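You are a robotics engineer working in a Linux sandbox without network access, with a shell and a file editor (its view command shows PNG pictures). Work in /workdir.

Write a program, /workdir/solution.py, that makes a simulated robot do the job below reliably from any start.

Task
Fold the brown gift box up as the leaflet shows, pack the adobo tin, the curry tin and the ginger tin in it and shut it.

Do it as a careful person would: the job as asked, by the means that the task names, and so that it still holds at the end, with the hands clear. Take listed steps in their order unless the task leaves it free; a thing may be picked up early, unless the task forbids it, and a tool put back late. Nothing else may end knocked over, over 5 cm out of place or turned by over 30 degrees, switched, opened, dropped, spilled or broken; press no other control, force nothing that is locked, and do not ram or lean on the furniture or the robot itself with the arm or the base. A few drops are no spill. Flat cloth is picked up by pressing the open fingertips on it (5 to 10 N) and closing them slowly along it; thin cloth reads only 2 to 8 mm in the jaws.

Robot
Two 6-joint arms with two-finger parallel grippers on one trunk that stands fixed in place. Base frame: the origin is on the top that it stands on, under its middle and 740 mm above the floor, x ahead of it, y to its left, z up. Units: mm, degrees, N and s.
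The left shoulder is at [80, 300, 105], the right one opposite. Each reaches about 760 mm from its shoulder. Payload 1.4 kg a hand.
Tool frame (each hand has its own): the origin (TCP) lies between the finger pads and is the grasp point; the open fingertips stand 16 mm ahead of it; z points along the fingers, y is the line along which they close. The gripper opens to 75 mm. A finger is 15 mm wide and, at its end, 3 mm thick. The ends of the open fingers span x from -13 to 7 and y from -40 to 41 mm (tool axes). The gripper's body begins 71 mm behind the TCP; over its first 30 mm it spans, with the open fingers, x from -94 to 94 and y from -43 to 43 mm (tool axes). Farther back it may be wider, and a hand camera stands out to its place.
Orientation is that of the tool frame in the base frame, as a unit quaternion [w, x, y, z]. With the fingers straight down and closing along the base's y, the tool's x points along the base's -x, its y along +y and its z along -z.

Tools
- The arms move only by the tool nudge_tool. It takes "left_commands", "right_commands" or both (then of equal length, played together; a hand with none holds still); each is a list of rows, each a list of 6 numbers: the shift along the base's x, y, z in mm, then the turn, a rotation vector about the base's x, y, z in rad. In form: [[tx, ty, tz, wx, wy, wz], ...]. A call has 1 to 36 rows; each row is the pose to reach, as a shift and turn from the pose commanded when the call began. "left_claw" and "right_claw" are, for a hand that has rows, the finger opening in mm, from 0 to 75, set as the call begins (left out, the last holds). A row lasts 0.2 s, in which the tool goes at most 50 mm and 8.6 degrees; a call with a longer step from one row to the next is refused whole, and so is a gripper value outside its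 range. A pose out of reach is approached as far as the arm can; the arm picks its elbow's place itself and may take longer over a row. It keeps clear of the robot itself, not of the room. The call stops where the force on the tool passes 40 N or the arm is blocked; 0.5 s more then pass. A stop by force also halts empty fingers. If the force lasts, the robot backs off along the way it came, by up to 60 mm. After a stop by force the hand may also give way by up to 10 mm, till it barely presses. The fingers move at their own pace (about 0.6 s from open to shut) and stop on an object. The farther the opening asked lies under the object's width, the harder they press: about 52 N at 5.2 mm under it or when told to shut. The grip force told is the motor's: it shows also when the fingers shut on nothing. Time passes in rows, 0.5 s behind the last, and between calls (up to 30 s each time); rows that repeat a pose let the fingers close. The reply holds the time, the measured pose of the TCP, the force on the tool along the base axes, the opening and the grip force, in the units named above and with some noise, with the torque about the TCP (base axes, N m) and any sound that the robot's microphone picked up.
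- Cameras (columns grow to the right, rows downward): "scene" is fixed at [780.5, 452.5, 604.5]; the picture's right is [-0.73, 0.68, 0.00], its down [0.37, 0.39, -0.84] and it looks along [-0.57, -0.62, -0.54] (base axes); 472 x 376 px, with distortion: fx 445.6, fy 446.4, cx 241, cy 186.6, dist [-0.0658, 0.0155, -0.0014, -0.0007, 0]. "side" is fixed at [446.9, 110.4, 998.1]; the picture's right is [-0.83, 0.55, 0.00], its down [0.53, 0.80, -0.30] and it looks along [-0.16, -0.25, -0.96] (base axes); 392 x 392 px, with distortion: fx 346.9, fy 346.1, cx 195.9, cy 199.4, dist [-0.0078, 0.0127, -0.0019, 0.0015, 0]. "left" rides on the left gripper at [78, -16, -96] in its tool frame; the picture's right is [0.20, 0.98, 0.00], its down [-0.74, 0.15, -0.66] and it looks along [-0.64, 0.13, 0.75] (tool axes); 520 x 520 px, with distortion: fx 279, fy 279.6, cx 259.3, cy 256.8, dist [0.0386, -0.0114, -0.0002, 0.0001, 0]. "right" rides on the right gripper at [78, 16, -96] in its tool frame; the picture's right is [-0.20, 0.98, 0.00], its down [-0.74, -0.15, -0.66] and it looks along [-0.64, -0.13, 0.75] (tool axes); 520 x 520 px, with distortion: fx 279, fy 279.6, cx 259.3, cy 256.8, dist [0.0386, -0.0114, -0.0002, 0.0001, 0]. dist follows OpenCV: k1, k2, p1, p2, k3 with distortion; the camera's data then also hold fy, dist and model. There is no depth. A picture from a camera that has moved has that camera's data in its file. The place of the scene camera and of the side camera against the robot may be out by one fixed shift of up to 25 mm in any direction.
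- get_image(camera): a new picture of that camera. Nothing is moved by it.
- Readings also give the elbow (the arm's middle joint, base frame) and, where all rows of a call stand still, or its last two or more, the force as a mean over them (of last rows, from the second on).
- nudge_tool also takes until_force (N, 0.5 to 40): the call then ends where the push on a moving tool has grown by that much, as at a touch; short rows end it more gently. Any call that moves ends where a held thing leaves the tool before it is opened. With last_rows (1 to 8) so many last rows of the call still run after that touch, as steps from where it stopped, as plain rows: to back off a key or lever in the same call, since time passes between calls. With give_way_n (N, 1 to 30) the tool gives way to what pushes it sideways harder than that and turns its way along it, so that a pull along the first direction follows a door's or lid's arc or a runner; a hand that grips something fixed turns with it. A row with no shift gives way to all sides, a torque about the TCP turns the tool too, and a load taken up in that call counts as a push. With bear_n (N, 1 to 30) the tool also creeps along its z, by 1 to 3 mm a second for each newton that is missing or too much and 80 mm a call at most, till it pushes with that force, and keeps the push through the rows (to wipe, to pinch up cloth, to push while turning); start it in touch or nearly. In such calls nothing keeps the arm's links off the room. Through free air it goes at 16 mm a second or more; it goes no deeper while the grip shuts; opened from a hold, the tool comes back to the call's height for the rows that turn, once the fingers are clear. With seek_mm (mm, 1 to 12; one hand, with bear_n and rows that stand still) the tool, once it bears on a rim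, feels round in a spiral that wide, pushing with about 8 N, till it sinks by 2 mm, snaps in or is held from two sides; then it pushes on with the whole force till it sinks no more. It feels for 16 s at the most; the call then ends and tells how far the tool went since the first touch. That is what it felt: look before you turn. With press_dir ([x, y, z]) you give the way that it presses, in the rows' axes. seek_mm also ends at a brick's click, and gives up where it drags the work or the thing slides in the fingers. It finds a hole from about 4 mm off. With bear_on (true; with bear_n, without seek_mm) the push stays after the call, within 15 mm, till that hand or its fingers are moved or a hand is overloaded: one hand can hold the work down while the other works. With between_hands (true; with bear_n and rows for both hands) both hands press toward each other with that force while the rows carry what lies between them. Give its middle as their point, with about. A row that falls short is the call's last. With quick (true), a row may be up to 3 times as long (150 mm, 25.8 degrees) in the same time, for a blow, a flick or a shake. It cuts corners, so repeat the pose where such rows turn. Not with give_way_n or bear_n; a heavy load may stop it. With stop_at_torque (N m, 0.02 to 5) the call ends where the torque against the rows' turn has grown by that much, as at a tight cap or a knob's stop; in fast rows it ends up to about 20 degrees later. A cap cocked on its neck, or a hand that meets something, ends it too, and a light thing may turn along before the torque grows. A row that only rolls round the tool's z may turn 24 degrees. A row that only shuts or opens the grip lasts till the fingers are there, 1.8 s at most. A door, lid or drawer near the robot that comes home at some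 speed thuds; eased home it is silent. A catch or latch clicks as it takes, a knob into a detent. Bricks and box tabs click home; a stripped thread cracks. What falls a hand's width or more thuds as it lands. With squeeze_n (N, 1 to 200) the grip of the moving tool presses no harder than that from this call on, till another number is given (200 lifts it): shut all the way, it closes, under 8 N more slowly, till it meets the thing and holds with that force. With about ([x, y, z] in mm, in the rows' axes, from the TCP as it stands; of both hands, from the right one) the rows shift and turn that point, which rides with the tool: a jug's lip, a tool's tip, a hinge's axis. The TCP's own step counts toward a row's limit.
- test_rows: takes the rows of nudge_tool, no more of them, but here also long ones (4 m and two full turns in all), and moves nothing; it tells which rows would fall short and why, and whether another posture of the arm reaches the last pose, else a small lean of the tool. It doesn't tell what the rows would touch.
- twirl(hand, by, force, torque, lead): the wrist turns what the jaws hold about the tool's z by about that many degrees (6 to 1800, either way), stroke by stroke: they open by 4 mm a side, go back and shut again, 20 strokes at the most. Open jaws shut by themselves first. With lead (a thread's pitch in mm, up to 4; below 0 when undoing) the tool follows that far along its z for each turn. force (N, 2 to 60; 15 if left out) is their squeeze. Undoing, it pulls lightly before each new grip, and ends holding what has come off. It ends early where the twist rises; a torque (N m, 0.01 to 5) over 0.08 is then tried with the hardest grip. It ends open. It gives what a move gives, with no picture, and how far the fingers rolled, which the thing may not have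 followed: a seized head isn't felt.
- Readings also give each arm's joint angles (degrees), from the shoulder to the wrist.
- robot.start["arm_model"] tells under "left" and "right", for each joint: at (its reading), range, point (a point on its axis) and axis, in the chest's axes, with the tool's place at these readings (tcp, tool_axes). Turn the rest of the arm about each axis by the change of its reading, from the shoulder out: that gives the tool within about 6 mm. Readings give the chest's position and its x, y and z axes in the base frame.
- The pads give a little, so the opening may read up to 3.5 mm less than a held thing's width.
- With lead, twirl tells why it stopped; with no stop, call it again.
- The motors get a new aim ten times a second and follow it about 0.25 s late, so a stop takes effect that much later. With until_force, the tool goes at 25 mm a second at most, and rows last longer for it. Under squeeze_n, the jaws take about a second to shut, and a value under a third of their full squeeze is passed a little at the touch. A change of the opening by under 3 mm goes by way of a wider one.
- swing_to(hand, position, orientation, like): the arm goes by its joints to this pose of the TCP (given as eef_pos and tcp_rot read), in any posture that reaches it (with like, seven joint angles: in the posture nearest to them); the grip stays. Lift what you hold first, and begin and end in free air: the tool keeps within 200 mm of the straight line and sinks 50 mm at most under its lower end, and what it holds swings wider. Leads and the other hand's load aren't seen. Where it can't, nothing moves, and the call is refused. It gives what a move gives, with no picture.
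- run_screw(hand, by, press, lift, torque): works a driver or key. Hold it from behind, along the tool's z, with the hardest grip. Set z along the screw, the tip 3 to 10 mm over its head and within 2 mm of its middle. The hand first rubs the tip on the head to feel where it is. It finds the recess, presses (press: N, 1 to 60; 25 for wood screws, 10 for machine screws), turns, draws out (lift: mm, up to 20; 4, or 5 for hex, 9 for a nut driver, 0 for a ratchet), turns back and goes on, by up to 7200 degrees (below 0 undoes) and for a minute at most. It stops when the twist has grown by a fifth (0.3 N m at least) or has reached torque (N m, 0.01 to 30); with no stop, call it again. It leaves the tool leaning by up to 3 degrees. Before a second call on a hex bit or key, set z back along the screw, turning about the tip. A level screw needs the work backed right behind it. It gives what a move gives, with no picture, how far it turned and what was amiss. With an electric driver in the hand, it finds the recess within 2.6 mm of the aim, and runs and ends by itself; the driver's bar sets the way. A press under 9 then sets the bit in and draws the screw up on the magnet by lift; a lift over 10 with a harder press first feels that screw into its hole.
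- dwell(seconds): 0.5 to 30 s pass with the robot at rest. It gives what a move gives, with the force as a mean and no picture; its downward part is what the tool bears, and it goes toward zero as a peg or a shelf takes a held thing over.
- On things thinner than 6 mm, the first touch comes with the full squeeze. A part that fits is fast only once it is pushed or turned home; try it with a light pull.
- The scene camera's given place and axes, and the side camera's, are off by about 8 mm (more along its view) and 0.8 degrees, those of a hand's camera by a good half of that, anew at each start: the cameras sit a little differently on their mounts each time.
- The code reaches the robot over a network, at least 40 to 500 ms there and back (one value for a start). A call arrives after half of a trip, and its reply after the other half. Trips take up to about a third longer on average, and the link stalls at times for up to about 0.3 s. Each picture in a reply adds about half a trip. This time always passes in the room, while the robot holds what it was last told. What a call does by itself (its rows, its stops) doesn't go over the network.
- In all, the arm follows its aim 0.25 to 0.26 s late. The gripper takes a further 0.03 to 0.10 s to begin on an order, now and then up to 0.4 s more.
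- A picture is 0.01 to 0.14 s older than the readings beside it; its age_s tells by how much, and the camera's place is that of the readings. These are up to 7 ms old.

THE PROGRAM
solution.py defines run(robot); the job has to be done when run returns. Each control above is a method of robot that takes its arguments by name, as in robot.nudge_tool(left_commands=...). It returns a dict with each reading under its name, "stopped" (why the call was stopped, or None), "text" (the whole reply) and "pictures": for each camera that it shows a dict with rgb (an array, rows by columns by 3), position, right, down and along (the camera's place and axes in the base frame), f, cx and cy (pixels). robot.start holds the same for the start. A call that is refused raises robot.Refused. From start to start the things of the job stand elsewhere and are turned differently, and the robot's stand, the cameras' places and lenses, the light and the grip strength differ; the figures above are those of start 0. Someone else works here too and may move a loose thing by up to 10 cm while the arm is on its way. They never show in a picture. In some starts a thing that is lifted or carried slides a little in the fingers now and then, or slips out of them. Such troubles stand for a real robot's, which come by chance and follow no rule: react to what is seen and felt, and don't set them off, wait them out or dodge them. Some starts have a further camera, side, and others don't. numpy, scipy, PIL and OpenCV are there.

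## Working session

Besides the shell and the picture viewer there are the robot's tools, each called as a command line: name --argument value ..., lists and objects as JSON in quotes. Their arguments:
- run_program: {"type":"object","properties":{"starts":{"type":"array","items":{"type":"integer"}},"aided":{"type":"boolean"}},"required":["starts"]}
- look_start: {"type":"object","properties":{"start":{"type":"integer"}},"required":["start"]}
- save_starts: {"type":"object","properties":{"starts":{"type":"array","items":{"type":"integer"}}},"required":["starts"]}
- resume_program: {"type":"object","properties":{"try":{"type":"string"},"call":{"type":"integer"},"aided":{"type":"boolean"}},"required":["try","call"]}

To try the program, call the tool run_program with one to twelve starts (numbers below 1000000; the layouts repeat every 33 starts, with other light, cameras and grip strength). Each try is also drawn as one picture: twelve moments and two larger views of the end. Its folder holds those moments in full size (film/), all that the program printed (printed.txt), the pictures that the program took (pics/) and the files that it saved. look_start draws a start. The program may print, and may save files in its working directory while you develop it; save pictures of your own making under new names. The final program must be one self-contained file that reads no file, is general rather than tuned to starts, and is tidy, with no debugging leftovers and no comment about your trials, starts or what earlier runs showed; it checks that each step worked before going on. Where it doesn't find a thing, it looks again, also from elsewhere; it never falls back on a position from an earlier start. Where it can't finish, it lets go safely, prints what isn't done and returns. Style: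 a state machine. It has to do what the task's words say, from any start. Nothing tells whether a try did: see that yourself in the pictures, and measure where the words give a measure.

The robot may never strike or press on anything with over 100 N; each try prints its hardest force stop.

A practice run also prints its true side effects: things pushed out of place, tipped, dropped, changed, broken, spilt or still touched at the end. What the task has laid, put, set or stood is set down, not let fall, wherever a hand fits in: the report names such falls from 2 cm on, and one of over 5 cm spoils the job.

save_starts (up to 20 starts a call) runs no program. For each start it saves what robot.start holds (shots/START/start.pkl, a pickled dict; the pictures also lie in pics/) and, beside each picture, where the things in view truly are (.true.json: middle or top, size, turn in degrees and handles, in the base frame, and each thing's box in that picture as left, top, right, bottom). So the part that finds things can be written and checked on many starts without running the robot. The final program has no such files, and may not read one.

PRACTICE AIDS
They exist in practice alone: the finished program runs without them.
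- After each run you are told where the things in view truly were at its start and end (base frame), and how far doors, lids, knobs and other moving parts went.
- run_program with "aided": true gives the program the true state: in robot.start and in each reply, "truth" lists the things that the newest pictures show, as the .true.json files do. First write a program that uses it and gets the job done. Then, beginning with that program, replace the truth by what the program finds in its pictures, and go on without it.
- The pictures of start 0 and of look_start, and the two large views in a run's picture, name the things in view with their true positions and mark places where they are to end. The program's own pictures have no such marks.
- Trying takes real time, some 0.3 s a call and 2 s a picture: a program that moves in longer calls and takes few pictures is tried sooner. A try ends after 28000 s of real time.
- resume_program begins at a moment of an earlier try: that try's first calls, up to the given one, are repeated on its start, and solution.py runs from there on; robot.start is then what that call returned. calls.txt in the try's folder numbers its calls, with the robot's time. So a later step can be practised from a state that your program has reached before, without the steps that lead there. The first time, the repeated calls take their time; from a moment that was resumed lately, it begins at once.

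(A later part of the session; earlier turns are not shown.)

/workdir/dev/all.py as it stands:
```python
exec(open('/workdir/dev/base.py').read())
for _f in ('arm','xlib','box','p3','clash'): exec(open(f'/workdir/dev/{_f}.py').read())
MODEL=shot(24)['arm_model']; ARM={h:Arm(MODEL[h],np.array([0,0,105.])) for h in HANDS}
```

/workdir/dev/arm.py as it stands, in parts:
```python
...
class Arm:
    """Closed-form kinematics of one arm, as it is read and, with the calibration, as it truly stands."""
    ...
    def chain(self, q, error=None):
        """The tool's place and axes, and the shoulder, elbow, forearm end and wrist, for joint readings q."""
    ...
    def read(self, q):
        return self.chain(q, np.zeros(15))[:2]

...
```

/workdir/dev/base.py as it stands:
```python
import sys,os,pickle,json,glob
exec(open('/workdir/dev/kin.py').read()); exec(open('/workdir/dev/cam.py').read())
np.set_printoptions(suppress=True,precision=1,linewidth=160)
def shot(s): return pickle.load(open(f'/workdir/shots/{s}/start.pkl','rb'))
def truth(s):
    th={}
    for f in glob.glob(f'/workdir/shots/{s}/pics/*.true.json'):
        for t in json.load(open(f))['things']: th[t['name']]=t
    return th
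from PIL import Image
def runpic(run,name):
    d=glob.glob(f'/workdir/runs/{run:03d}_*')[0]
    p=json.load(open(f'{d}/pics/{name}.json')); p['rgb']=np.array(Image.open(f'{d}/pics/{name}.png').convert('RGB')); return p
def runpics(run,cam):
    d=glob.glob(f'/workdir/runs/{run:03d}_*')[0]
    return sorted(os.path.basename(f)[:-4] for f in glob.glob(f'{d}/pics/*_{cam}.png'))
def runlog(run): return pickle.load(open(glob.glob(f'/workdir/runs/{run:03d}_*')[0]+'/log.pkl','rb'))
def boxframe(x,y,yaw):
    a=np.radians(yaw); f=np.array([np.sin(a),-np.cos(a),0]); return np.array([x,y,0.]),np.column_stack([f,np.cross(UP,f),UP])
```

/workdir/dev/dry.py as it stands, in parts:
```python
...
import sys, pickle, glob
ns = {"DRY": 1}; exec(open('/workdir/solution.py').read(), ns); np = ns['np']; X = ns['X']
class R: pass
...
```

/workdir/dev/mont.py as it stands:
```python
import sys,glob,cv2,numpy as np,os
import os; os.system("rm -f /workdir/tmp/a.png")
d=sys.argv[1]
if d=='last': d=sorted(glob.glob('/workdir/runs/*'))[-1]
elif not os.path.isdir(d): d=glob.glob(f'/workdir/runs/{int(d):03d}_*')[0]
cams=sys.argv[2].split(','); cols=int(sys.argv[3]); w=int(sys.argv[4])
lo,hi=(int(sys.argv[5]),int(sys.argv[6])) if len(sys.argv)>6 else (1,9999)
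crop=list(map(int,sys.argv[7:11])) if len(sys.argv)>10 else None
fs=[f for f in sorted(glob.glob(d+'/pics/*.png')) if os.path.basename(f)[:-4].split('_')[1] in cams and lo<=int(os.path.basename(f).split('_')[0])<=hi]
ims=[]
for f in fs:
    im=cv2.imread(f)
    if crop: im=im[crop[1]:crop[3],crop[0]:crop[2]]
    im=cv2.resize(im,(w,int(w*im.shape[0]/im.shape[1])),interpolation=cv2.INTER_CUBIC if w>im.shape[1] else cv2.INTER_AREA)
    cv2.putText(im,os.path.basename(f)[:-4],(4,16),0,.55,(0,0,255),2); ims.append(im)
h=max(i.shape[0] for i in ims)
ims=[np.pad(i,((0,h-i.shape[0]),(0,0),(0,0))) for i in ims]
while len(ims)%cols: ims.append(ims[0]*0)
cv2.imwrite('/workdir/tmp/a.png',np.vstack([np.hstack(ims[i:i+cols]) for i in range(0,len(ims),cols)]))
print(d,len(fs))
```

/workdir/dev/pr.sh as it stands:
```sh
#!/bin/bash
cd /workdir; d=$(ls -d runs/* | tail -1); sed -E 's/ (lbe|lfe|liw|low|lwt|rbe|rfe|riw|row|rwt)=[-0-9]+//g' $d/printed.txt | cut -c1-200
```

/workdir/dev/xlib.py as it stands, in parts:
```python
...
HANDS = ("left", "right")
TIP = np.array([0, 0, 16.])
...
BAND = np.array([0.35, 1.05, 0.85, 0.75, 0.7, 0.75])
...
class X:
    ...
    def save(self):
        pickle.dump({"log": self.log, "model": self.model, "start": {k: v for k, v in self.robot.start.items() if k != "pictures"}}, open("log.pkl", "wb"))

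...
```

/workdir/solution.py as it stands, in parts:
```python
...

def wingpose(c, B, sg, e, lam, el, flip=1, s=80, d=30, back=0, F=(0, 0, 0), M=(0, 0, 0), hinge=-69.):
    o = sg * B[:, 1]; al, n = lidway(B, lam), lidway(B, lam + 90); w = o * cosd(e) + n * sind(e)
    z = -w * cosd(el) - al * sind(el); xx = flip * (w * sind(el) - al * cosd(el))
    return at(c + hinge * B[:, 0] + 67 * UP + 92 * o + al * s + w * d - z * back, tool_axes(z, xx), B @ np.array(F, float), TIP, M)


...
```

View /workdir/tmp/a.png

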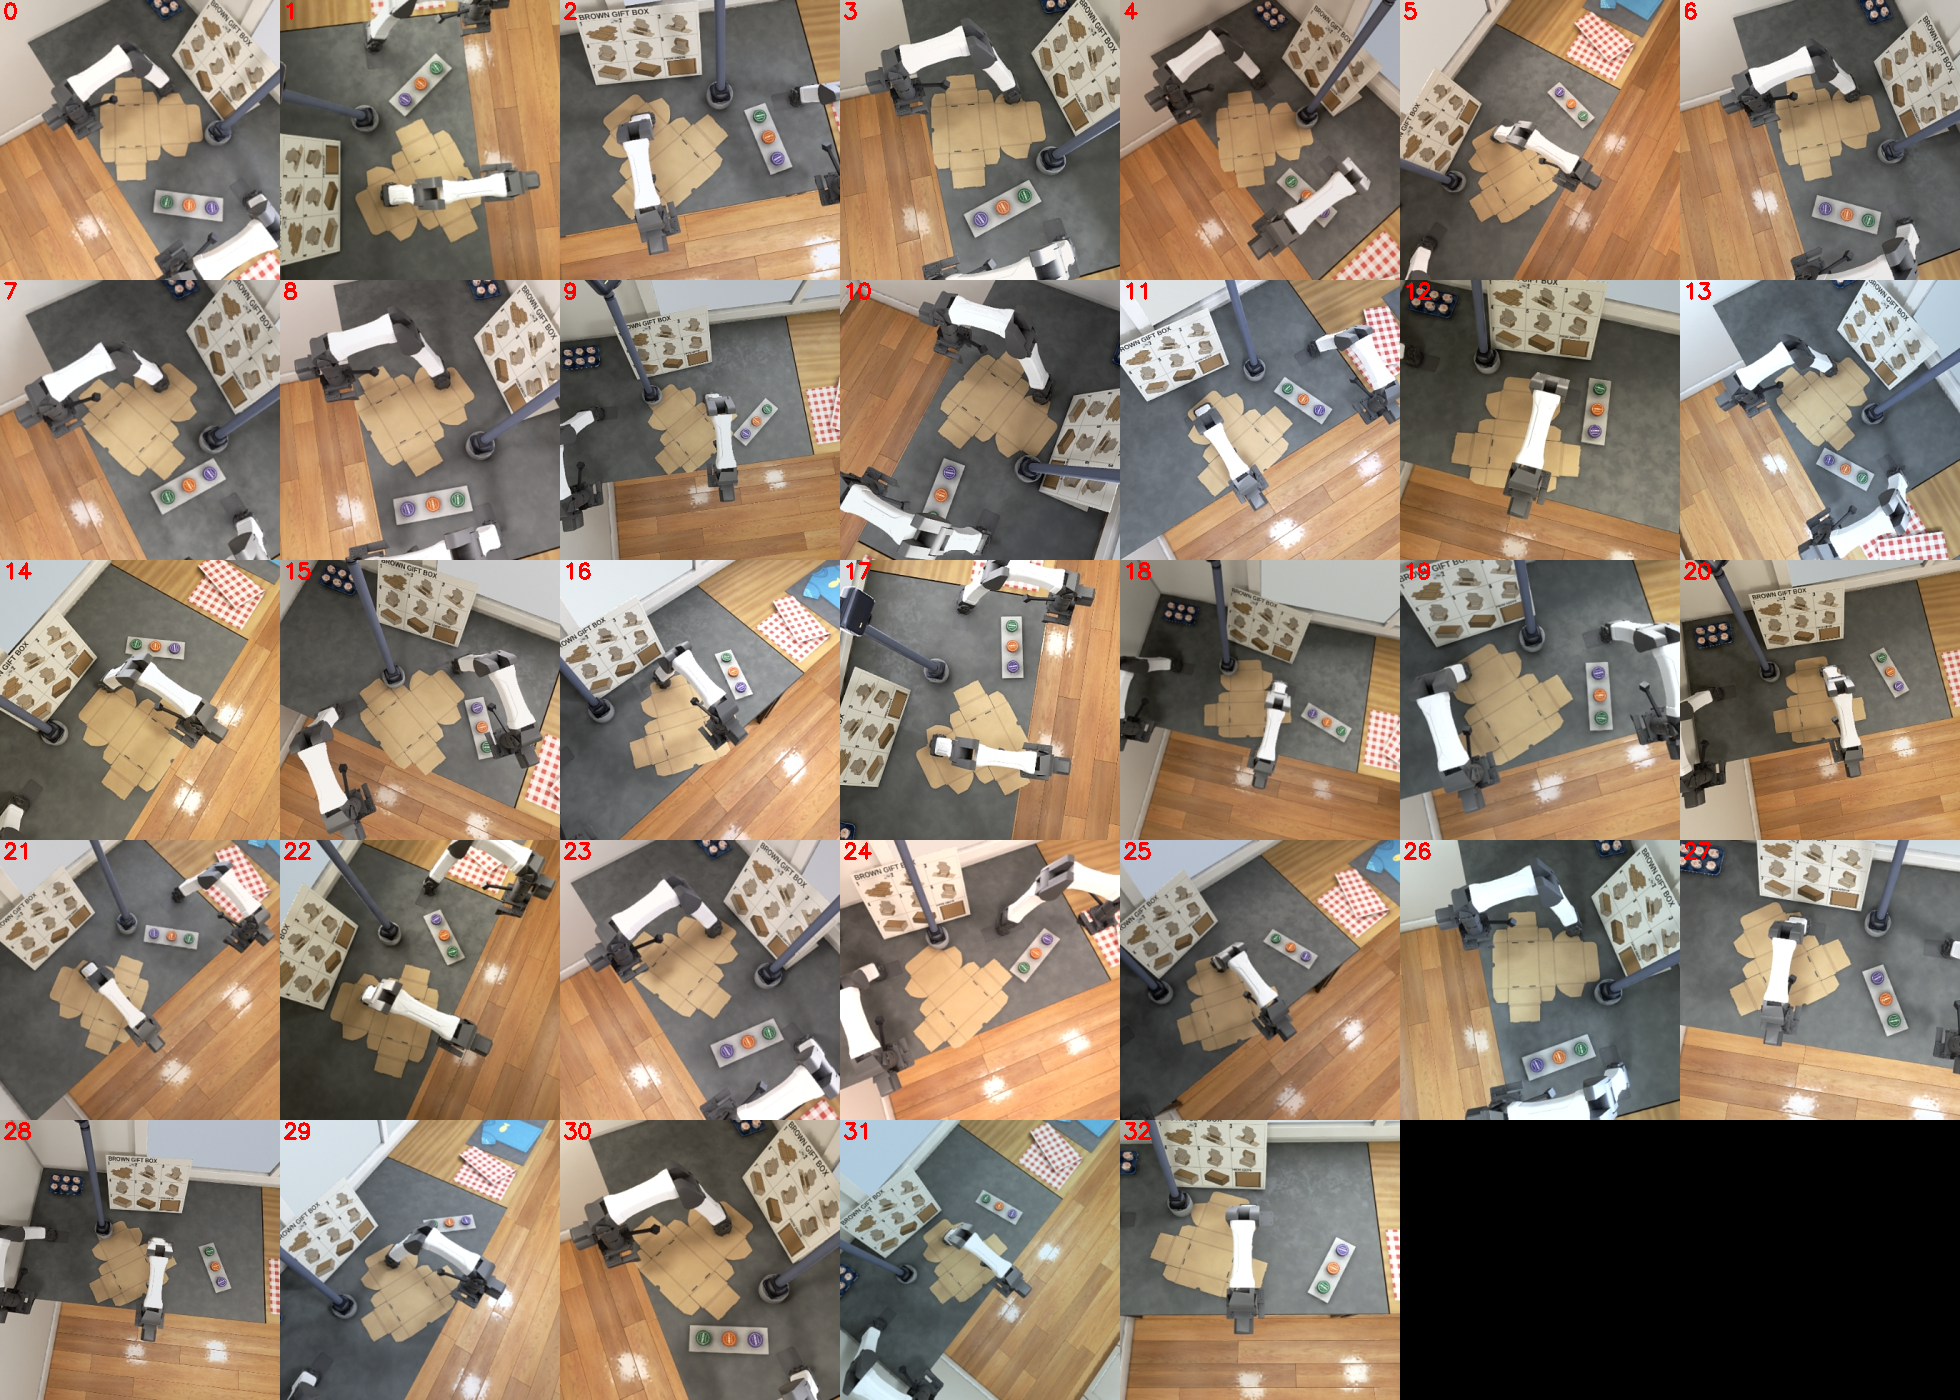

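View /workdir/tmp/b.png

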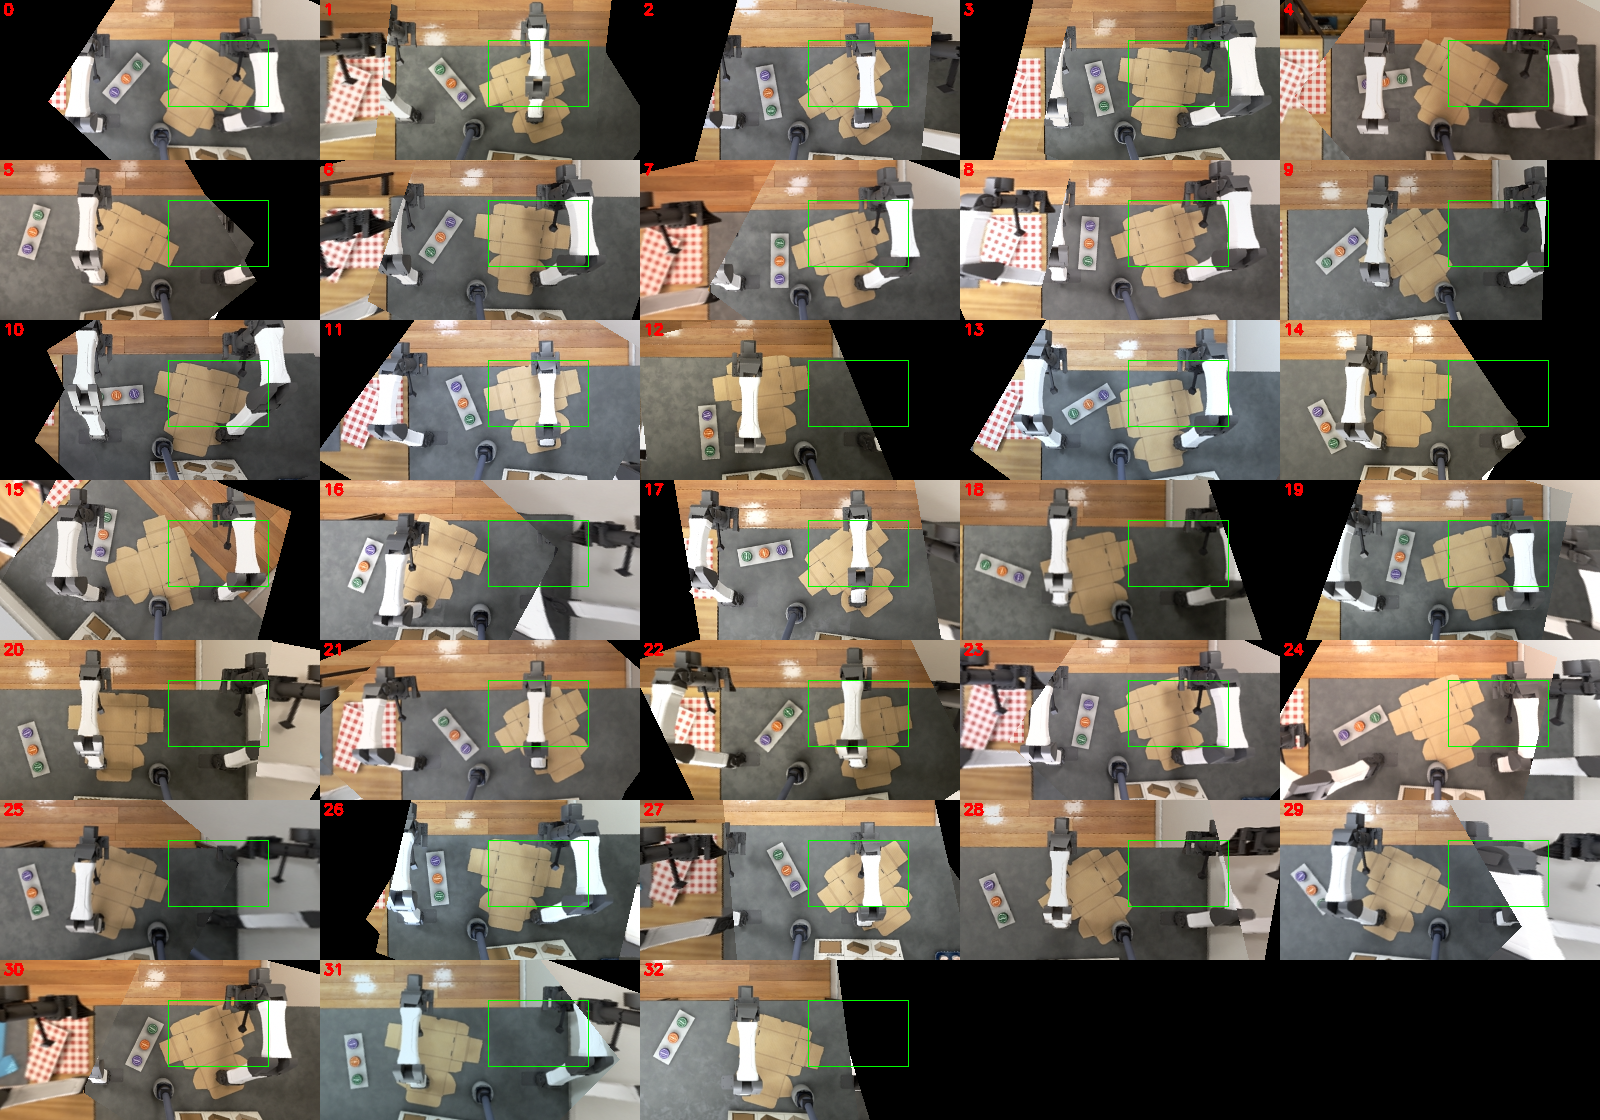

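```bash
cd /workdir; python3 - <<'EOF'
exec(open('/workdir/dev/base.py').read())
tiles=[shot(s)['pictures'][h]['rgb'] for s,h in ((0,'right'),(5,'left'),(12,'left'),(18,'left'),(27,'right'),(31,'left'))]
Image.fromarray(np.vstack([np.hstack(tiles[i:i+3]) for i in range(0,6,3)])).save('/workdir/tmp/a.png')
EOF
python3 dev/mont.py last left 3 520 440 490; cp tmp/a.png tmp/b.png; python3 - <<'EOF'
exec(open('/workdir/dev/base.py').read())
tiles=[shot(s)['pictures'][h]['rgb'] for s,h in ((0,'right'),(5,'left'),(12,'left'),(18,'left'),(27,'right'),(31,'left'))]
Image.fromarray(np.vstack([np.hstack(tiles[i:i+3]) for i in range(0,6,3)])).save('/workdir/tmp/a.png')
EOF
```

```text
/workdir/runs/082_start24 6
```

View /workdir/tmp/a.png

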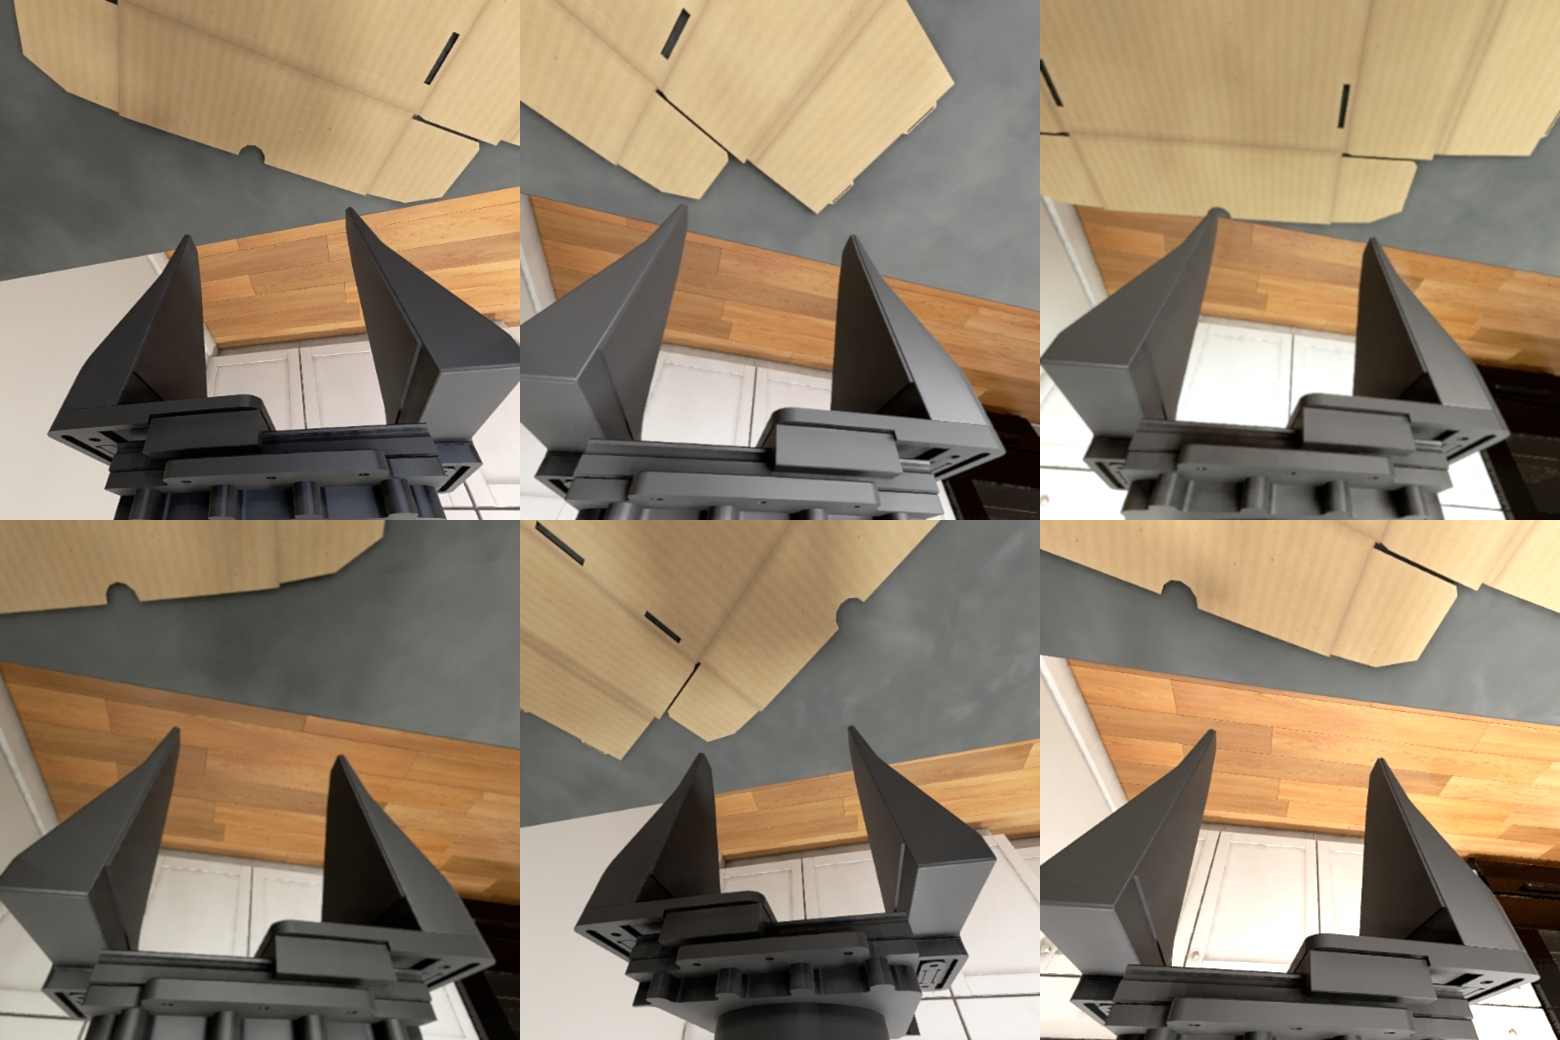

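View /workdir/tmp/b.png

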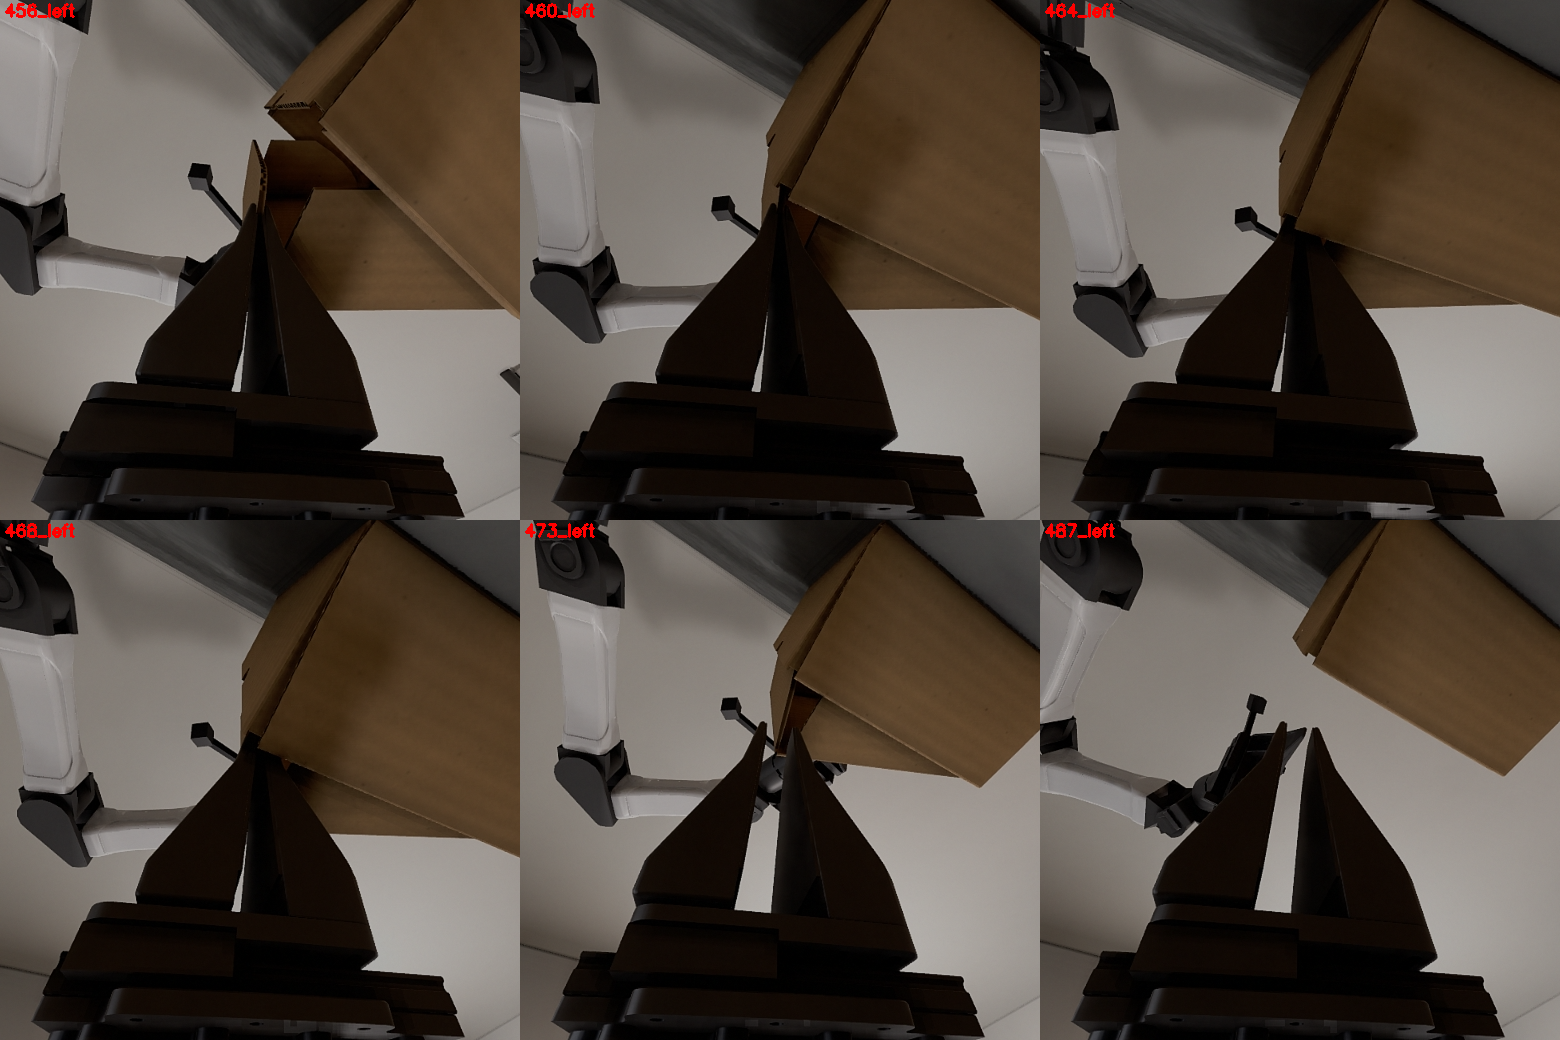

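```bash
cd /workdir; cat > tmp/band.py <<'EOF'
exec(open('/workdir/dev/all.py').read())
np.set_printoptions(precision=2)
rows={h:[] for h in HANDS}; seen=set()
for r in range(30,83):
    try: L=runlog(r)['log']
    except Exception as e: continue
    N=[e for e in L if e['kind']=='nudge' and 'state' in e]
    for a,b in zip(N,N[1:]):
        for h in HANDS:
            s,g,lead,push=[np.array(d[h]) for d in b['state'][:4]]; s0=np.array(a['state'][0][h])
            q=np.array(b['reply'][h+'_joint angles'])[Arm.JOINTS]; key=tuple(s.round(2))
            if key in seen or np.any(push) or abs(s-s0).max()<5 or b['reply']['stopped'] or 0.8<b['reply'][h+'_finger_gap']<12: continue
            seen.add(key); p,R,pts=ARM[h].chain(q)
            if (p+R@TIP)[2]<75: continue
            rad=lambda v: np.hypot(*(v-ARM[h].foot)[:2])
            g0=p+R@[-44,0,-100]
            rows[h].append(np.r_[s-q,lead,rad(pts[1]),rad(pts[2]),rad(g0),q])
for h in HANDS:
    D=np.array(rows[h]); print(h,len(D))
    for j in range(6):
        ok=abs(abs(D[:,6+j])-BAND[j])<.01; d=D[ok]; sg=np.sign(d[:,6+j]); e=d[:,j]
        tq=[0*sg,(d[:,12]+d[:,13]+d[:,14])/900,(d[:,13]+d[:,14]-2*d[:,12])/600,(d[:,14]-d[:,13])/150,0*sg,0*sg][j]
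        A=np.c_[sg,np.ones(len(d)),tq,sg*abs(tq)]
        def fit(A):
            w=np.ones(len(A))
            for _ in range(10):
                c=np.linalg.lstsq(A*w[:,None],e*w,rcond=None)[0]; r=e-A@c; w=1/np.sqrt(1+(r/.2)**2)
            return c,np.median(abs(r))*1.5,np.percentile(abs(r),90)
        print(j,ok.sum(),*fit(A[:,:2]),'|',*fit(A))
EOF
python3 tmp/band.py
```

```text
left 172
0 164 [ 0.34 -0.  ] 0.16155994948710473 0.26360028462320906 | [ 0.34 -0.    0.    0.  ] 0.16155994948710473 0.26360028462320906
1 168 [ 1.03 -0.03] 0.3294837073692384 0.5962523792976114 | [ 0.21 -0.01 -0.07  0.97] 0.26528782166328085 0.5022730566602868
2 169 [ 1.02 -0.27] 0.326435856530046 0.6318796101645697 | [ 0.47 -0.05 -0.25  0.65] 0.2600805283904213 0.5577516238215763
3 164 [1.04 0.06] 0.36522138440395935 0.8414571861341001 | [ 0.83 -0.01  0.19  0.41] 0.3339166121256524 0.868263683885996
4 166 [0.78 0.02] 0.2417952559576544 0.38829530867028783 | [0.78 0.02 0.   0.  ] 0.2417952559576544 0.38829530867028783
5 155 [ 0.68 -0.05] 0.29155812659800573 0.6234031138042457 | [ 0.68 -0.05  0.    0.  ] 0.29155812659800573 0.6234031138042457
right 119
0 115 [ 0.38 -0.19] 0.23572462641099212 1.1648939284012214 | [ 0.38 -0.19  0.    0.  ] 0.23572462641099212 1.1648939284012214
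1 107 [0.82 0.12] 0.35141292810942293 1.120298286342047 | [ 0.09  0.35 -0.49  1.3 ] 0.2643477965085236 1.2210961612550828
2 115 [ 1.03 -0.28] 0.3463539203416278 0.8102474727695569 | [ 0.98 -0.29  0.03  0.08] 0.3405710376190316 0.8310823471446821
3 117 [0.76 0.33] 0.458636442033016 1.1644530128986246 | [0.5  0.22 0.09 0.92] 0.3779861709139194 1.174423378330307
4 101 [ 0.77 -0.2 ] 0.2332134974109319 4.931329151444608 | [ 0.77 -0.2   0.    0.  ] 0.2332134974109319 4.931329151444608
5 115 [ 0.68 -0.39] 0.34233474161978694 2.1479946605165554 | [ 0.68 -0.39  0.    0.  ] 0.34233474161978694 2.1479946605165554
```

```bash
cd /workdir; python3 - <<'EOF'
import glob,re
def fn(r,name):
    s=open(glob.glob(f'/workdir/runs/{r:03d}_*')[0]+'/solution.py').read(); i=s.rfind('def '+name+'('); j=s.find('\ndef ',i+5); return s[i:j].split('RESUME')[0].strip()
print(fn(69,'wingpose')); print(fn(69,'wings')); print(fn(73,'main')); print(fn(59,'roll')); print(fn(60,'click'));  print(fn(59,'seat'))
EOF
for r in 56 59 60 67 69 73 74; do echo "== $r"; sed -E 's/ rot=\[[^]]*\]//; s/ +/ /g' runs/0${r}_start24/printed.txt | cut -c1-180 | { if [ $r -ge 67 ]; then sed -E 's/ (lbe|lfe|liw|low|lwt|rbe|rfe|riw|row|rwt)=[-0-9]+//g'; else cat; fi; } | head -$((r==56||r==59?19:7)); done
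```

```text
def wingpose(c, B, sg, e, lam, el, flip=1, s=80, d=30, back=0, F=(0, 0, 0), M=(0, 0, 0), hinge=-69.):
    o = sg * B[:, 1]; al, n = lidway(B, lam), lidway(B, lam + 90); w = o * cosd(e) + n * sind(e)
    z = -w * cosd(el) - al * sind(el); xx = flip * (w * sind(el) - al * cosd(el))
    return at(c + hinge * B[:, 0] + 67 * UP + 92 * o + al * s + w * d - z * back, tool_axes(z, xx), B @ np.array(F, float), TIP, M)
def wings(x, elL=45, elR=60, lam=45, to=None, e1=98):
    c, B = x.box(); EL = {"left": elL, "right": elR}; SG = {"left": -1, "right": 1}; y0 = x.truth["brown gift box"]["yaw"] % 360
    def W(h, e, l, cB=None, **k): return wingpose(*(cB or (c, B)), SG[h], e, l, EL[h], **k)
    def two(f, ts, **k): return x.both([f("left", t) for t in ts], [f("right", t) for t in ts], mm=40, deg=8, **k)
    def pre(h, d, s=85):
        p, R, F = W(h, 25, -5); return p + W(h, 0, -5, d=d, s=s)[0] - W(h, 25, -5)[0] + W(h, 25, -5)[1] @ TIP - W(h, 0, -5)[1] @ TIP * 1 + (W(h, 0, -5)[1] - R) @ TIP * 0, R, F
    def pre(h, d, s, off):
        R = W(h, 25, -5)[1]; p, R0, _ = W(h, 0, -5, d=d, s=s); return at(p + R0 @ TIP + B[:, 0] * off, R)
    for h in HANDS: x.fly(h, pre(h, 90, 95, 12)[:2], claw=70)
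    two(lambda h, t: pre(h, 90 - 60 * t, 95 - 15 * t, 12 - 4 * t), np.linspace(0, 1, 5)[1:]); S(x, "at wings", "left", ("side", "scene", "left", "right"))
    two(lambda h, t: W(h, 22, -5), [0, 0, 0, 0], claws={"left": 0, "right": 0}, squeeze_n=200); S(x, "gripped", "left", ("side", "scene"))
    two(lambda h, e: W(h, e, -5), np.linspace(22, e1, 16)[1:]); S(x, "folded", "left", ("side", "scene", "left", "right"))
    st = lambda t: frame(*(np.array([c[0], c[1], y0]) * (1 - t) + np.array(to) * t)) if to else (c, B)
    two(lambda h, l: W(h, e1, l, st(max(0, (l - 10) / (lam - 10))), hinge=-69 + 3 * min(1, (l + 5) / 20), F=(0, 0, -1.5)), np.linspace(-5, lam, 13)[1:]); S(x, "lid down", "left", ("side", "scene", "left", "right"))
    if to: x.expect(*to)
    cB = st(1)
    two(lambda h, t: W(h, 95, lam, cB, hinge=-66), [0, 0, 0], claws={"left": 16, "right": 16})
    two(lambda h, t: W(h, 95, lam, cB, hinge=-66, back=45 * t), [.3, .6, 1]); S(x, "released", "left", ("side", "scene"))
    two(lambda h, t: at(W(h, 95, lam, cB, hinge=-66, back=45)[0] + W(h, 95, lam, cB)[1] @ TIP + (UP * 20 + SG[h] * cB[1][:, 1] * 60) * t, W(h, 95, lam, cB)[1]), [.3, .6, 1]); S(x, "away", "left", ("side", "scene"))
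def main(x):
    x.pic("side"); N = "right"; F = "left"; c, B = x.box()
    L = lambda l, s, **k: lidtip(c, B, 1, l, 40, 22, s=s, U=35, **k)
    x.go(N, L(52, 121, F=2), L(57, 112, F=2), mm=6); S(x, "60", N, ("side", "scene", F))
    tuck(x, F, N, -1, lam0=max(58, lidangle(x)))
    x.dwell(20); S(x, "later", F, ("side", "scene", F))
def roll(x, h, sg, f0=0, b=28, r=45, a0=6):
    c, B = x.box(); K = lambda *a, **k: poke(c, B, sg, *a, chi=0, **k)
    s = -np.sign(K((0, 0), 0, 0)[1][:, 1] @ B[:, 1]) * sg
    def A(psi, a, g, F=2.5, r=r): return K((f0, 100 - r * sind(psi)), 67 + r * cosd(psi), a, b, F=(0, -F * cosd(psi), -F * sind(psi)), tip=(0, s * g / 2, 16))
    x.go(h, A(-8, 35, 60, 1.5), claw=60, mm=10)
    x.go(h, A(30, 28, 60), A(60, 18, 60), A(90, a0 + 4, 60, 2.5), mm=10); S(x, "90", h, ("side", h))
    x.go(h, A(120, a0, 50, 2.5), mm=10, claw=50, hold=0)
    x.go(h, K((f0, 90), 30, a0, b, F=(0, 0, -1)), mm=10, claw=34); S(x, "145", h, ("side", h))
    x.go(h, K((f0, 99), 26, 0, b), mm=10, claw=0, squeeze_n=200, hold=6); S(x, "shut", h, ("side", h))
    x.go(h, K((f0, 100), 34, 0, b), claw=20); x.go(h, K((f0, 100), 34, 0, b), claw=0, squeeze_n=6, hold=8)
    x.go(h, K((f0, 100), 26, 0, b, F=(0, 0, -13)), mm=4, hold=3); S(x, "drag", h)
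    x.relax(h); x.claw(h, 30, squeeze_n=200)
def click(x, h, sg, b=20):
    c, B = x.box(); K = lambda *a, **k: poke(c, B, sg, *a, chi=0, **k)
    x.go(h, K((15, 100), 90, 15, b + 5)); x.go(h, K((5, 82), 80, 45, b), claw=0)
    x.go(h, K((0, 82), 55, 45, b), K((0, 82), 50, 45, b, F=(0, 0, -13)), mm=6, hold=3); S(x, "click", h)
    x.go(h, K((0, 82), 55, 45, b), K((10, 120), 120, 40, b))
def seat(x, h, down=8):
    p, R = x.aim(h); x.go(h, (p - UP * 8, R, -UP * 16))
    p = np.r_[p[:2], x.pose(h)[0][2] + 2]; x.go(h, (p, R, -UP * down), hold=1)
== 56
128 hold r tip=[60.8 60.4 23.5] err=[-1.2 1.5 -1.6] gap=2 box 303,-256,2 y-92 t0 bw=82 fw=89 lbe=-11 lfe=42 llw=1 l=1 rbe=-10 rfe=1
133 back ear l tip=[-28.1 -83.7 36.4] err=[2.1 2.1 1.4] gap=0 box 303,-256,2 y-92 t0 bw=75 fw=89 lbe=113 lfe=42 llw=1 l=1 rbe=-10 rfe=1
138 front ear l tip=[ 25.7 -94.2 29.4] err=[3.8 2.5 1.4] gap=0 box 303,-256,2 y-92 t0 bw=76 fw=89 lbe=62 lfe=108 llw=1 l=1 rbe=-10 rfe=1
142 pre ram l tip=[ -4.8 -170.3 21.3] err=[-0.8 -0.3 -3.7] gap=66 box 303,-256,2 y-92 t0 bw=76 fw=89 lbe=62 lfe=59 llw=1 l=1 rbe=-10 rfe=1
145 ram l tip=[ -2. -66.3 31.5] err=[1.9 9.7 6.5] gap=65 box 303,-257,2 y-92 t0 bw=75 fw=89 lbe=138 lfe=146 llw=1 l=1 rbe=-10 rfe=1
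149 spread l tip=[ -6. -47.6 31.2] err=[0. 7.4 6.2] gap=74 box 303,-256,2 y-92 t0 bw=74 fw=89 lbe=154 lfe=155 llw=1 l=1 rbe=-10 rfe=1
153 out l tip=[ -0.1 -182.3 31.1] err=[-0.1 -2.3 -3.9] gap=30 box 303,-256,2 y-92 t0 bw=75 fw=89 lbe=91 lfe=94 llw=1 l=1 rbe=-10 rfe=1
156 tap l tip=[-70.6 -93.4 36.9] err=[ 1. -5.6 -11.1] gap=0 box 301,-255,2 y-91 t0 bw=92 fw=88 lbe=91 lfe=94 llw=1 l=1 rbe=-10 rfe=1
158 tapped l tip=[-105.4 -167.3 44.4] err=[-0.4 -0. -5.6] gap=0 box 301,-255,2 y-91 t0 bw=86 fw=88 lbe=91 lfe=94 llw=1 l=1 rbe=-10 rfe=1
162 tilt r tip=[60.9 60.5 35.5] err=[-1.2 1.1 3.7] gap=2 box 303,-260,17 y-92 t6 bw=86 fw=89 lbe=91 lfe=94 llw=1 l=1 rbe=-10 rfe=1 row=2 rwt=4
166 under l tip=[ 9.1 -220.5 9.8] err=[ 3.2 -0.6 -2.2] gap=0 box 303,-260,17 y-92 t6 bw=86 fw=89 lbe=91 lfe=94 llw=1 l=1 rbe=-10 rfe=1 row=2 rwt=4
170 up l tip=[ 5.5 -208.3 39.4] err=[-0.1 -4.4 -5.6] gap=0 box 303,-254,2 y-92 t0 bw=84 fw=89 lbe=91 lfe=94 liw=9 llw=1 low=19 lwt=10 l=1 rbe=-10 rfe=1 row=1 rwt=1
174 u175 l tip=[ 6.6 -174. 75.3] err=[-1.4 -0.2 0.3] gap=0 box 303,-254,2 y-93 t0 bw=84 fw=90 lbe=91 lfe=94 liw=7 llw=1 low=43 lwt=8 l=1 rbe=-10 rfe=1 row=1 rwt=1
178 u145 l tip=[ 6.3 -142.9 86.7] err=[-0.7 0.9 1.7] gap=0 box 303,-254,2 y-93 t0 bw=84 fw=90 lbe=91 lfe=94 liw=4 llw=1 low=64 lwt=5 l=1 rbe=-10 rfe=1 row=1 rwt=1
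182 u115 l tip=[ 5.5 -110.1 90.3] err=[-0.4 3.8 2.3] gap=0 box 303,-254,2 y-93 t0 bw=84 fw=90 lbe=91 lfe=94 liw=3 llw=1 low=85 lwt=4 l=1 rbe=-10 rfe=1 row=1 rwt=1
186 open l tip=[ -7.3 -127.9 99.1] err=[0.1 3.8 1.5] gap=59 box 303,-254,2 y-93 t0 bw=84 fw=90 lbe=91 lfe=94 liw=4 llw=1 low=89 lwt=5 l=1 rbe=-10 rfe=1 row=1 rwt=1
190 60 l tip=[ -4.3 -90.2 79.6] err=[-0.4 -0.3 -2.6] gap=59 box 303,-254,2 y-93 t0 bw=84 fw=90 lbe=91 lfe=94 liw=12 llw=1 low=90 lwt=58 rbe=-10 rfe=1 row=1 rwt=1
194 90 l tip=[ -2.7 -87.9 59.8] err=[-0.1 -3.4 -2.3] gap=59 box 303,-254,2 y-93 t0 bw=84 fw=90 lbe=91 lfe=94 liw=12 llw=1 low=90 lwt=88 rbe=-10 rfe=1 row=1 rwt=1
198 120 l tip=[ 0.6 -89.9 36.9] err=[ 2. -4.1 -4.9] gap=50 box 303,-254,2 y-93 t0 bw=86 fw=90 lbe=90 lfe=90 liw=37 llw=1 low=88 lwt=97 rbe=-10 rfe=1 row=1 rwt=1
== 59
234 hold l tip=[ 22.6 -101.8 20.4] err=[ 1.6 -0.3 0.4] gap=8 box 378,-168,2 y-115 t0 bw=86 fw=89 lbe=90 lfe=90 liw=95 llw=1 low=90 lwt=86 rbe=-10 rfe=1 rwt=1
239 back ear r tip=[-28.6 84.1 34.1] err=[ 4.5 -1.7 -0.9] gap=0 box 377,-167,2 y-116 t0 bw=86 fw=88 lbe=90 lfe=90 liw=95 llw=1 low=90 lwt=86 rbe=114 rfe=1 rwt=1
244 front ear r tip=[23.5 97.3 27. ] err=[ 1.1 -0.7 -1. ] gap=0 box 379,-167,2 y-115 t0 bw=86 fw=88 lbe=90 lfe=90 liw=95 llw=1 low=90 lwt=86 rbe=62 rfe=119 rwt=1
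248 pre ram r tip=[ -0.7 156.6 22.3] err=[ 2.8 0.3 -2.7] gap=66 box 379,-167,2 y-115 t0 bw=86 fw=88 lbe=90 lfe=90 liw=95 llw=1 low=90 lwt=86 rbe=62 rfe=66 rwt=1
251 ram r tip=[-1.5 72.1 25.3] err=[ 2.1 -4.3 0.3] gap=66 box 379,-167,2 y-115 t0 bw=86 fw=88 lbe=90 lfe=90 liw=95 llw=1 low=90 lwt=86 rbe=141 rfe=140 rwt=1
255 spread r tip=[-4.3 54.8 24.6] err=[ 0.3 -2. -0.4] gap=75 box 380,-167,2 y-115 t0 bw=85 fw=86 lbe=90 lfe=90 liw=95 llw=1 low=90 lwt=86 l=-5 rbe=160 rfe=152 rwt=1
259 out r tip=[ 2.8 161.8 34.5] err=[ 1.5 0. -0.5] gap=30 box 380,-167,2 y-115 t0 bw=85 fw=85 lbe=90 lfe=90 liw=95 llw=1 low=90 lwt=86 l=-4 rbe=96 rfe=91 rwt=1
263 tilt l tip=[ 21.1 -104.8 23. ] err=[-0.8 -2.9 2.8] gap=8 box 380,-166,17 y-115 t8 bw=85 fw=85 lbe=90 lfe=90 liw=95 llw=1 low=90 lwt=86 l=-2 rbe=96 rfe=91 rwt=1
267 under r tip=[ 0.9 216. 10.9] err=[ 1.3 0.1 -1.1] gap=0 box 380,-166,17 y-115 t9 bw=85 fw=85 lbe=90 lfe=90 liw=95 llw=1 low=90 lwt=86 l=-2 rbe=96 rfe=91 rwt=1
269 up r tip=[ 2.3 205.9 43.5] err=[-0.4 1.9 -1.5] gap=0 box 382,-169,6 y-115 t2 bw=85 fw=85 lbe=90 lfe=90 liw=95 llw=1 low=90 lwt=86 l=-2 rbe=96 rfe=91 riw=8 row=16 rwt=9
273 raised r tip=[ 8.6 111.6 95.3] err=[ 3. -2.8 0.3] gap=0 box 383,-169,4 y-114 t1 bw=85 fw=84 lbe=90 lfe=90 liw=94 llw=1 low=90 lwt=86 l=-2 rbe=96 rfe=91 riw=3 row=80 rwt=4
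277 90 r tip=[ 0.8 87.9 59.6] err=[ 3.9 3.7 -3.3] gap=60 box 382,-169,2 y-114 t0 bw=84 fw=84 lbe=90 lfe=90 liw=95 llw=1 low=90 lwt=86 l=-2 rbe=98 rfe=98 riw=19 row=91 rwt=84
281 145 r tip=[-0.8 86.1 30.2] err=[ 0.1 -3.5 0.2] gap=34 box 382,-169,2 y-114 t0 bw=85 fw=84 lbe=90 lfe=90 liw=94 llw=1 low=90 lwt=86 l=-2 rbe=98 rfe=90 riw=58 row=89 rwt=90
284 shut r tip=[-1.4 97.2 29.6] err=[-0.9 -2.7 3.6] gap=8 box 383,-168,2 y-114 t0 bw=85 fw=84 lbe=90 lfe=90 liw=94 llw=1 low=90 lwt=86 l=-2 rbe=98 rfe=90 riw=108 row=90 rwt=72
288 drag r tip=[ 4.9 98.6 27.4] err=[ 4.9 -1.4 1.4] gap=9 box 383,-169,2 y-114 t0 bw=85 fw=84 lbe=90 lfe=90 liw=94 llw=1 low=90 lwt=86 l=-1 rbe=98 rfe=90 riw=106 row=90 rwt=74
293 done r tip=[41. 99.7 98.3] err=[-0.3 0.4 -0.4] gap=30 box 383,-169,2 y-114 t0 bw=85 fw=84 lbe=90 lfe=90 liw=94 llw=1 low=90 lwt=86 l=-1 rbe=98 rfe=90 riw=105 row=90 rwt=74
== 60
 !! 295 ['heard: click, click']
296 click r tip=[ 2.3 79.8 54.4] err=[ 2.3 -2.2 4.4] gap=0 box 382,-168,2 y-115 t0 bw=85 fw=84 lbe=90 lfe=90 liw=94 llw=1 low=90 lwt=86 l=-1 rbe=90 rfe=90 riw=91 row=90 rwt=88
304 left l tip=[ 61.5 -199.2 107.4] err=[0.9 0.2 0.5] gap=34 box 336,-173,2 y-95 t0 bw=85 fw=84 lbe=90 lfe=90 liw=94 llw=1 low=90 lwt=85 l=-1 rbe=90 rfe=90 riw=91 row=90 rwt=88
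adobo tin (np.float64(25.590539503630588), 165) 49.8 [ 1.3 -2.3 -9. ]
[ 9.4 42. 12. ] 0
curry tin (np.float64(21.541408526195568), 195) 49.7 [ 0.2 0.4 -10.9]
[-12.7 -4.1 12. ] 0
== 67
306 left l tip=[ 74.5 -190.2 98.1] err=[ 0.8 -1.7 0.5] gap=35 box 314,-150,2 y-92 t0 bw=85 fw=84 llw=1 l=-1
314 adobo tin l tip=[15.8 53.3 6.1] err=[ 0.8 -3. -0.7] gap=50 box 314,-150,2 y-92 t0 bw=85 fw=84 llw=1 l=-1
[15.3 48.6 12. ] 0
327 curry tin l tip=[-8. -2.1 4.8] err=[ 3. -4.6 -1.6] gap=50 box 309,-150,2 y-92 t0 bw=85 fw=84 llw=1
[-5.8 -5.2 12. ] 0
340 ginger tin l tip=[ 16.9 -55.1 4.3] err=[ 1.9 -3.8 -1.9] gap=49 box 310,-150,2 y-92 t0 bw=85 fw=84 llw=1
[ 18. -54.7 12. ] 0
== 69
351 hold l tip=[ 19. -102.2 23.6] err=[ 2.3 -3.2 2. ] gap=8 box 360,-149,2 y-108 t0 bw=85 fw=84 llw=1
356 left l tip=[ 88.4 -153.4 106.1] err=[ 2.6 -1.1 -1.2] gap=34 box 360,-149,2 y-108 t0 bw=85 fw=84 llw=1
364 at wings l tip=[ -65.9 -121.9 150.1] err=[2.1 0.1 3.4] gap=69 box 360,-149,2 y-108 t0 bw=85 fw=84 llw=1
367 gripped l tip=[ -67.7 -121.1 150.2] err=[0.5 0. 2.6] gap=2 box 358,-151,2 y-107 t0 bw=85 fw=84 llw=20 rlw=24 rwt=
372 folded l tip=[-48.1 -88.5 151.5] err=[-1.1 1.4 2.2] gap=2 box 360,-152,2 y-107 t0 bw=85 fw=84 llw=96 rlw=98
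377 lid down l tip=[ 18.5 -88.2 102.1] err=[-0.8 5.7 -0.4] gap=2 box 369,-157,2 y-96 t0 bw=91 fw=84 llw=97 l=43 rlw=97
381 released l tip=[ 64.6 -90.9 101.2] err=[ 0. -0.9 -1.3] gap=16 box 371,-155,2 y-95 t0 bw=91 fw=84 llw=72 l=18 rlw=55 row=
== 73
392 60 r tip=[ 43.5 40.1 130.6] err=[6.9 1.5 0.5] gap=0 box 370,-144,2 y-93 t0 bw=91 fw=84 llw=88 l=60 rlw=88 
397 at flap l tip=[ 75.4 -68.9 140.6] err=[ 1.2 0. -1.9] gap=50 box 371,-145,2 y-93 t0 bw=91 fw=84 llw=88 l=61 rlw=88
400 flap grip l tip=[112.6 -68.6 127.4] err=[-1.5 0.1 -1.4] gap=2 box 394,-163,21 y-102 t17 bw=91 fw=84 llw=88 l=60 rlw=88 r
404 flap bent l tip=[146.8 -84. 74.6] err=[ 6.5 -6. -19.7] gap=2 box 458,-161,143 y-94 t98 bw=91 fw=84 llw=88 l=49 rlw=88 ro
408 flap in l tip=[147.1 -84.3 56.8] err=[ 6.8 -7. -18.5] gap=2 box 450,-160,125 y-94 t98 bw=91 fw=84 llw=88 l=49 rlw=88 row
413 flap free l tip=[165.6 -82.4 81.5] err=[ 1.4 -1.5 -7.5] gap=11 box 472,-115,90 y-97 t85 bw=91 fw=84 llw=88 l=43 rlw=88 r
417 pressed r tip=[178.4 107.3 26.3] err=[ 43.4 28. -41.3] gap=0 box 471,-117,88 y-98 t85 bw=91 fw=84 llw=88 l=44 rlw=88 row
== 74
392 pressed r tip=[60.5 40.4 68.9] err=[2.4 0.6 1.3] gap=0 box 385,-137,2 y-91 t0 bw=91 fw=84 llw=89 l=89 rlw=89 rwt=
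396 lid free r tip=[ 35.1 38.3 136.4] err=[-0.5 -2.2 -4.2] gap=0 box 385,-137,2 y-91 t0 bw=91 fw=84 llw=89 l=70 rlw=89
401 holder r tip=[-16.9 102.7 68.7] err=[0.4 1.3 0.7] gap=0 box 386,-133,2 y-90 t0 bw=91 fw=84 llw=89 l=70 rlw=89 rwt
406 at flap l tip=[ 84.8 -68. 119.8] err=[ 0.5 -0. 0.2] gap=50 box 387,-133,2 y-90 t0 bw=91 fw=84 llw=88 l=66 rlw=88 
409 flap grip l tip=[101.8 -67.9 109.7] err=[-4.6 -1.1 -1.5] gap=2 box 397,-146,11 y-98 t9 bw=91 fw=84 llw=89 l=66 rlw=89 ro
413 flap bent l tip=[133.5 -81.9 79.7] err=[ 7.7 -6.3 -21.5] gap=2 box 462,-145,134 y-92 t87 bw=91 fw=84 llw=88 l=62 rlw=88 
417 flap in l tip=[131.8 -81.8 55.8] err=[ 8.9 -7.1 -19.5] gap=2 box 448,-144,116 y-92 t89 bw=91 fw=84 llw=88 l=62 rlw=88 ro
```

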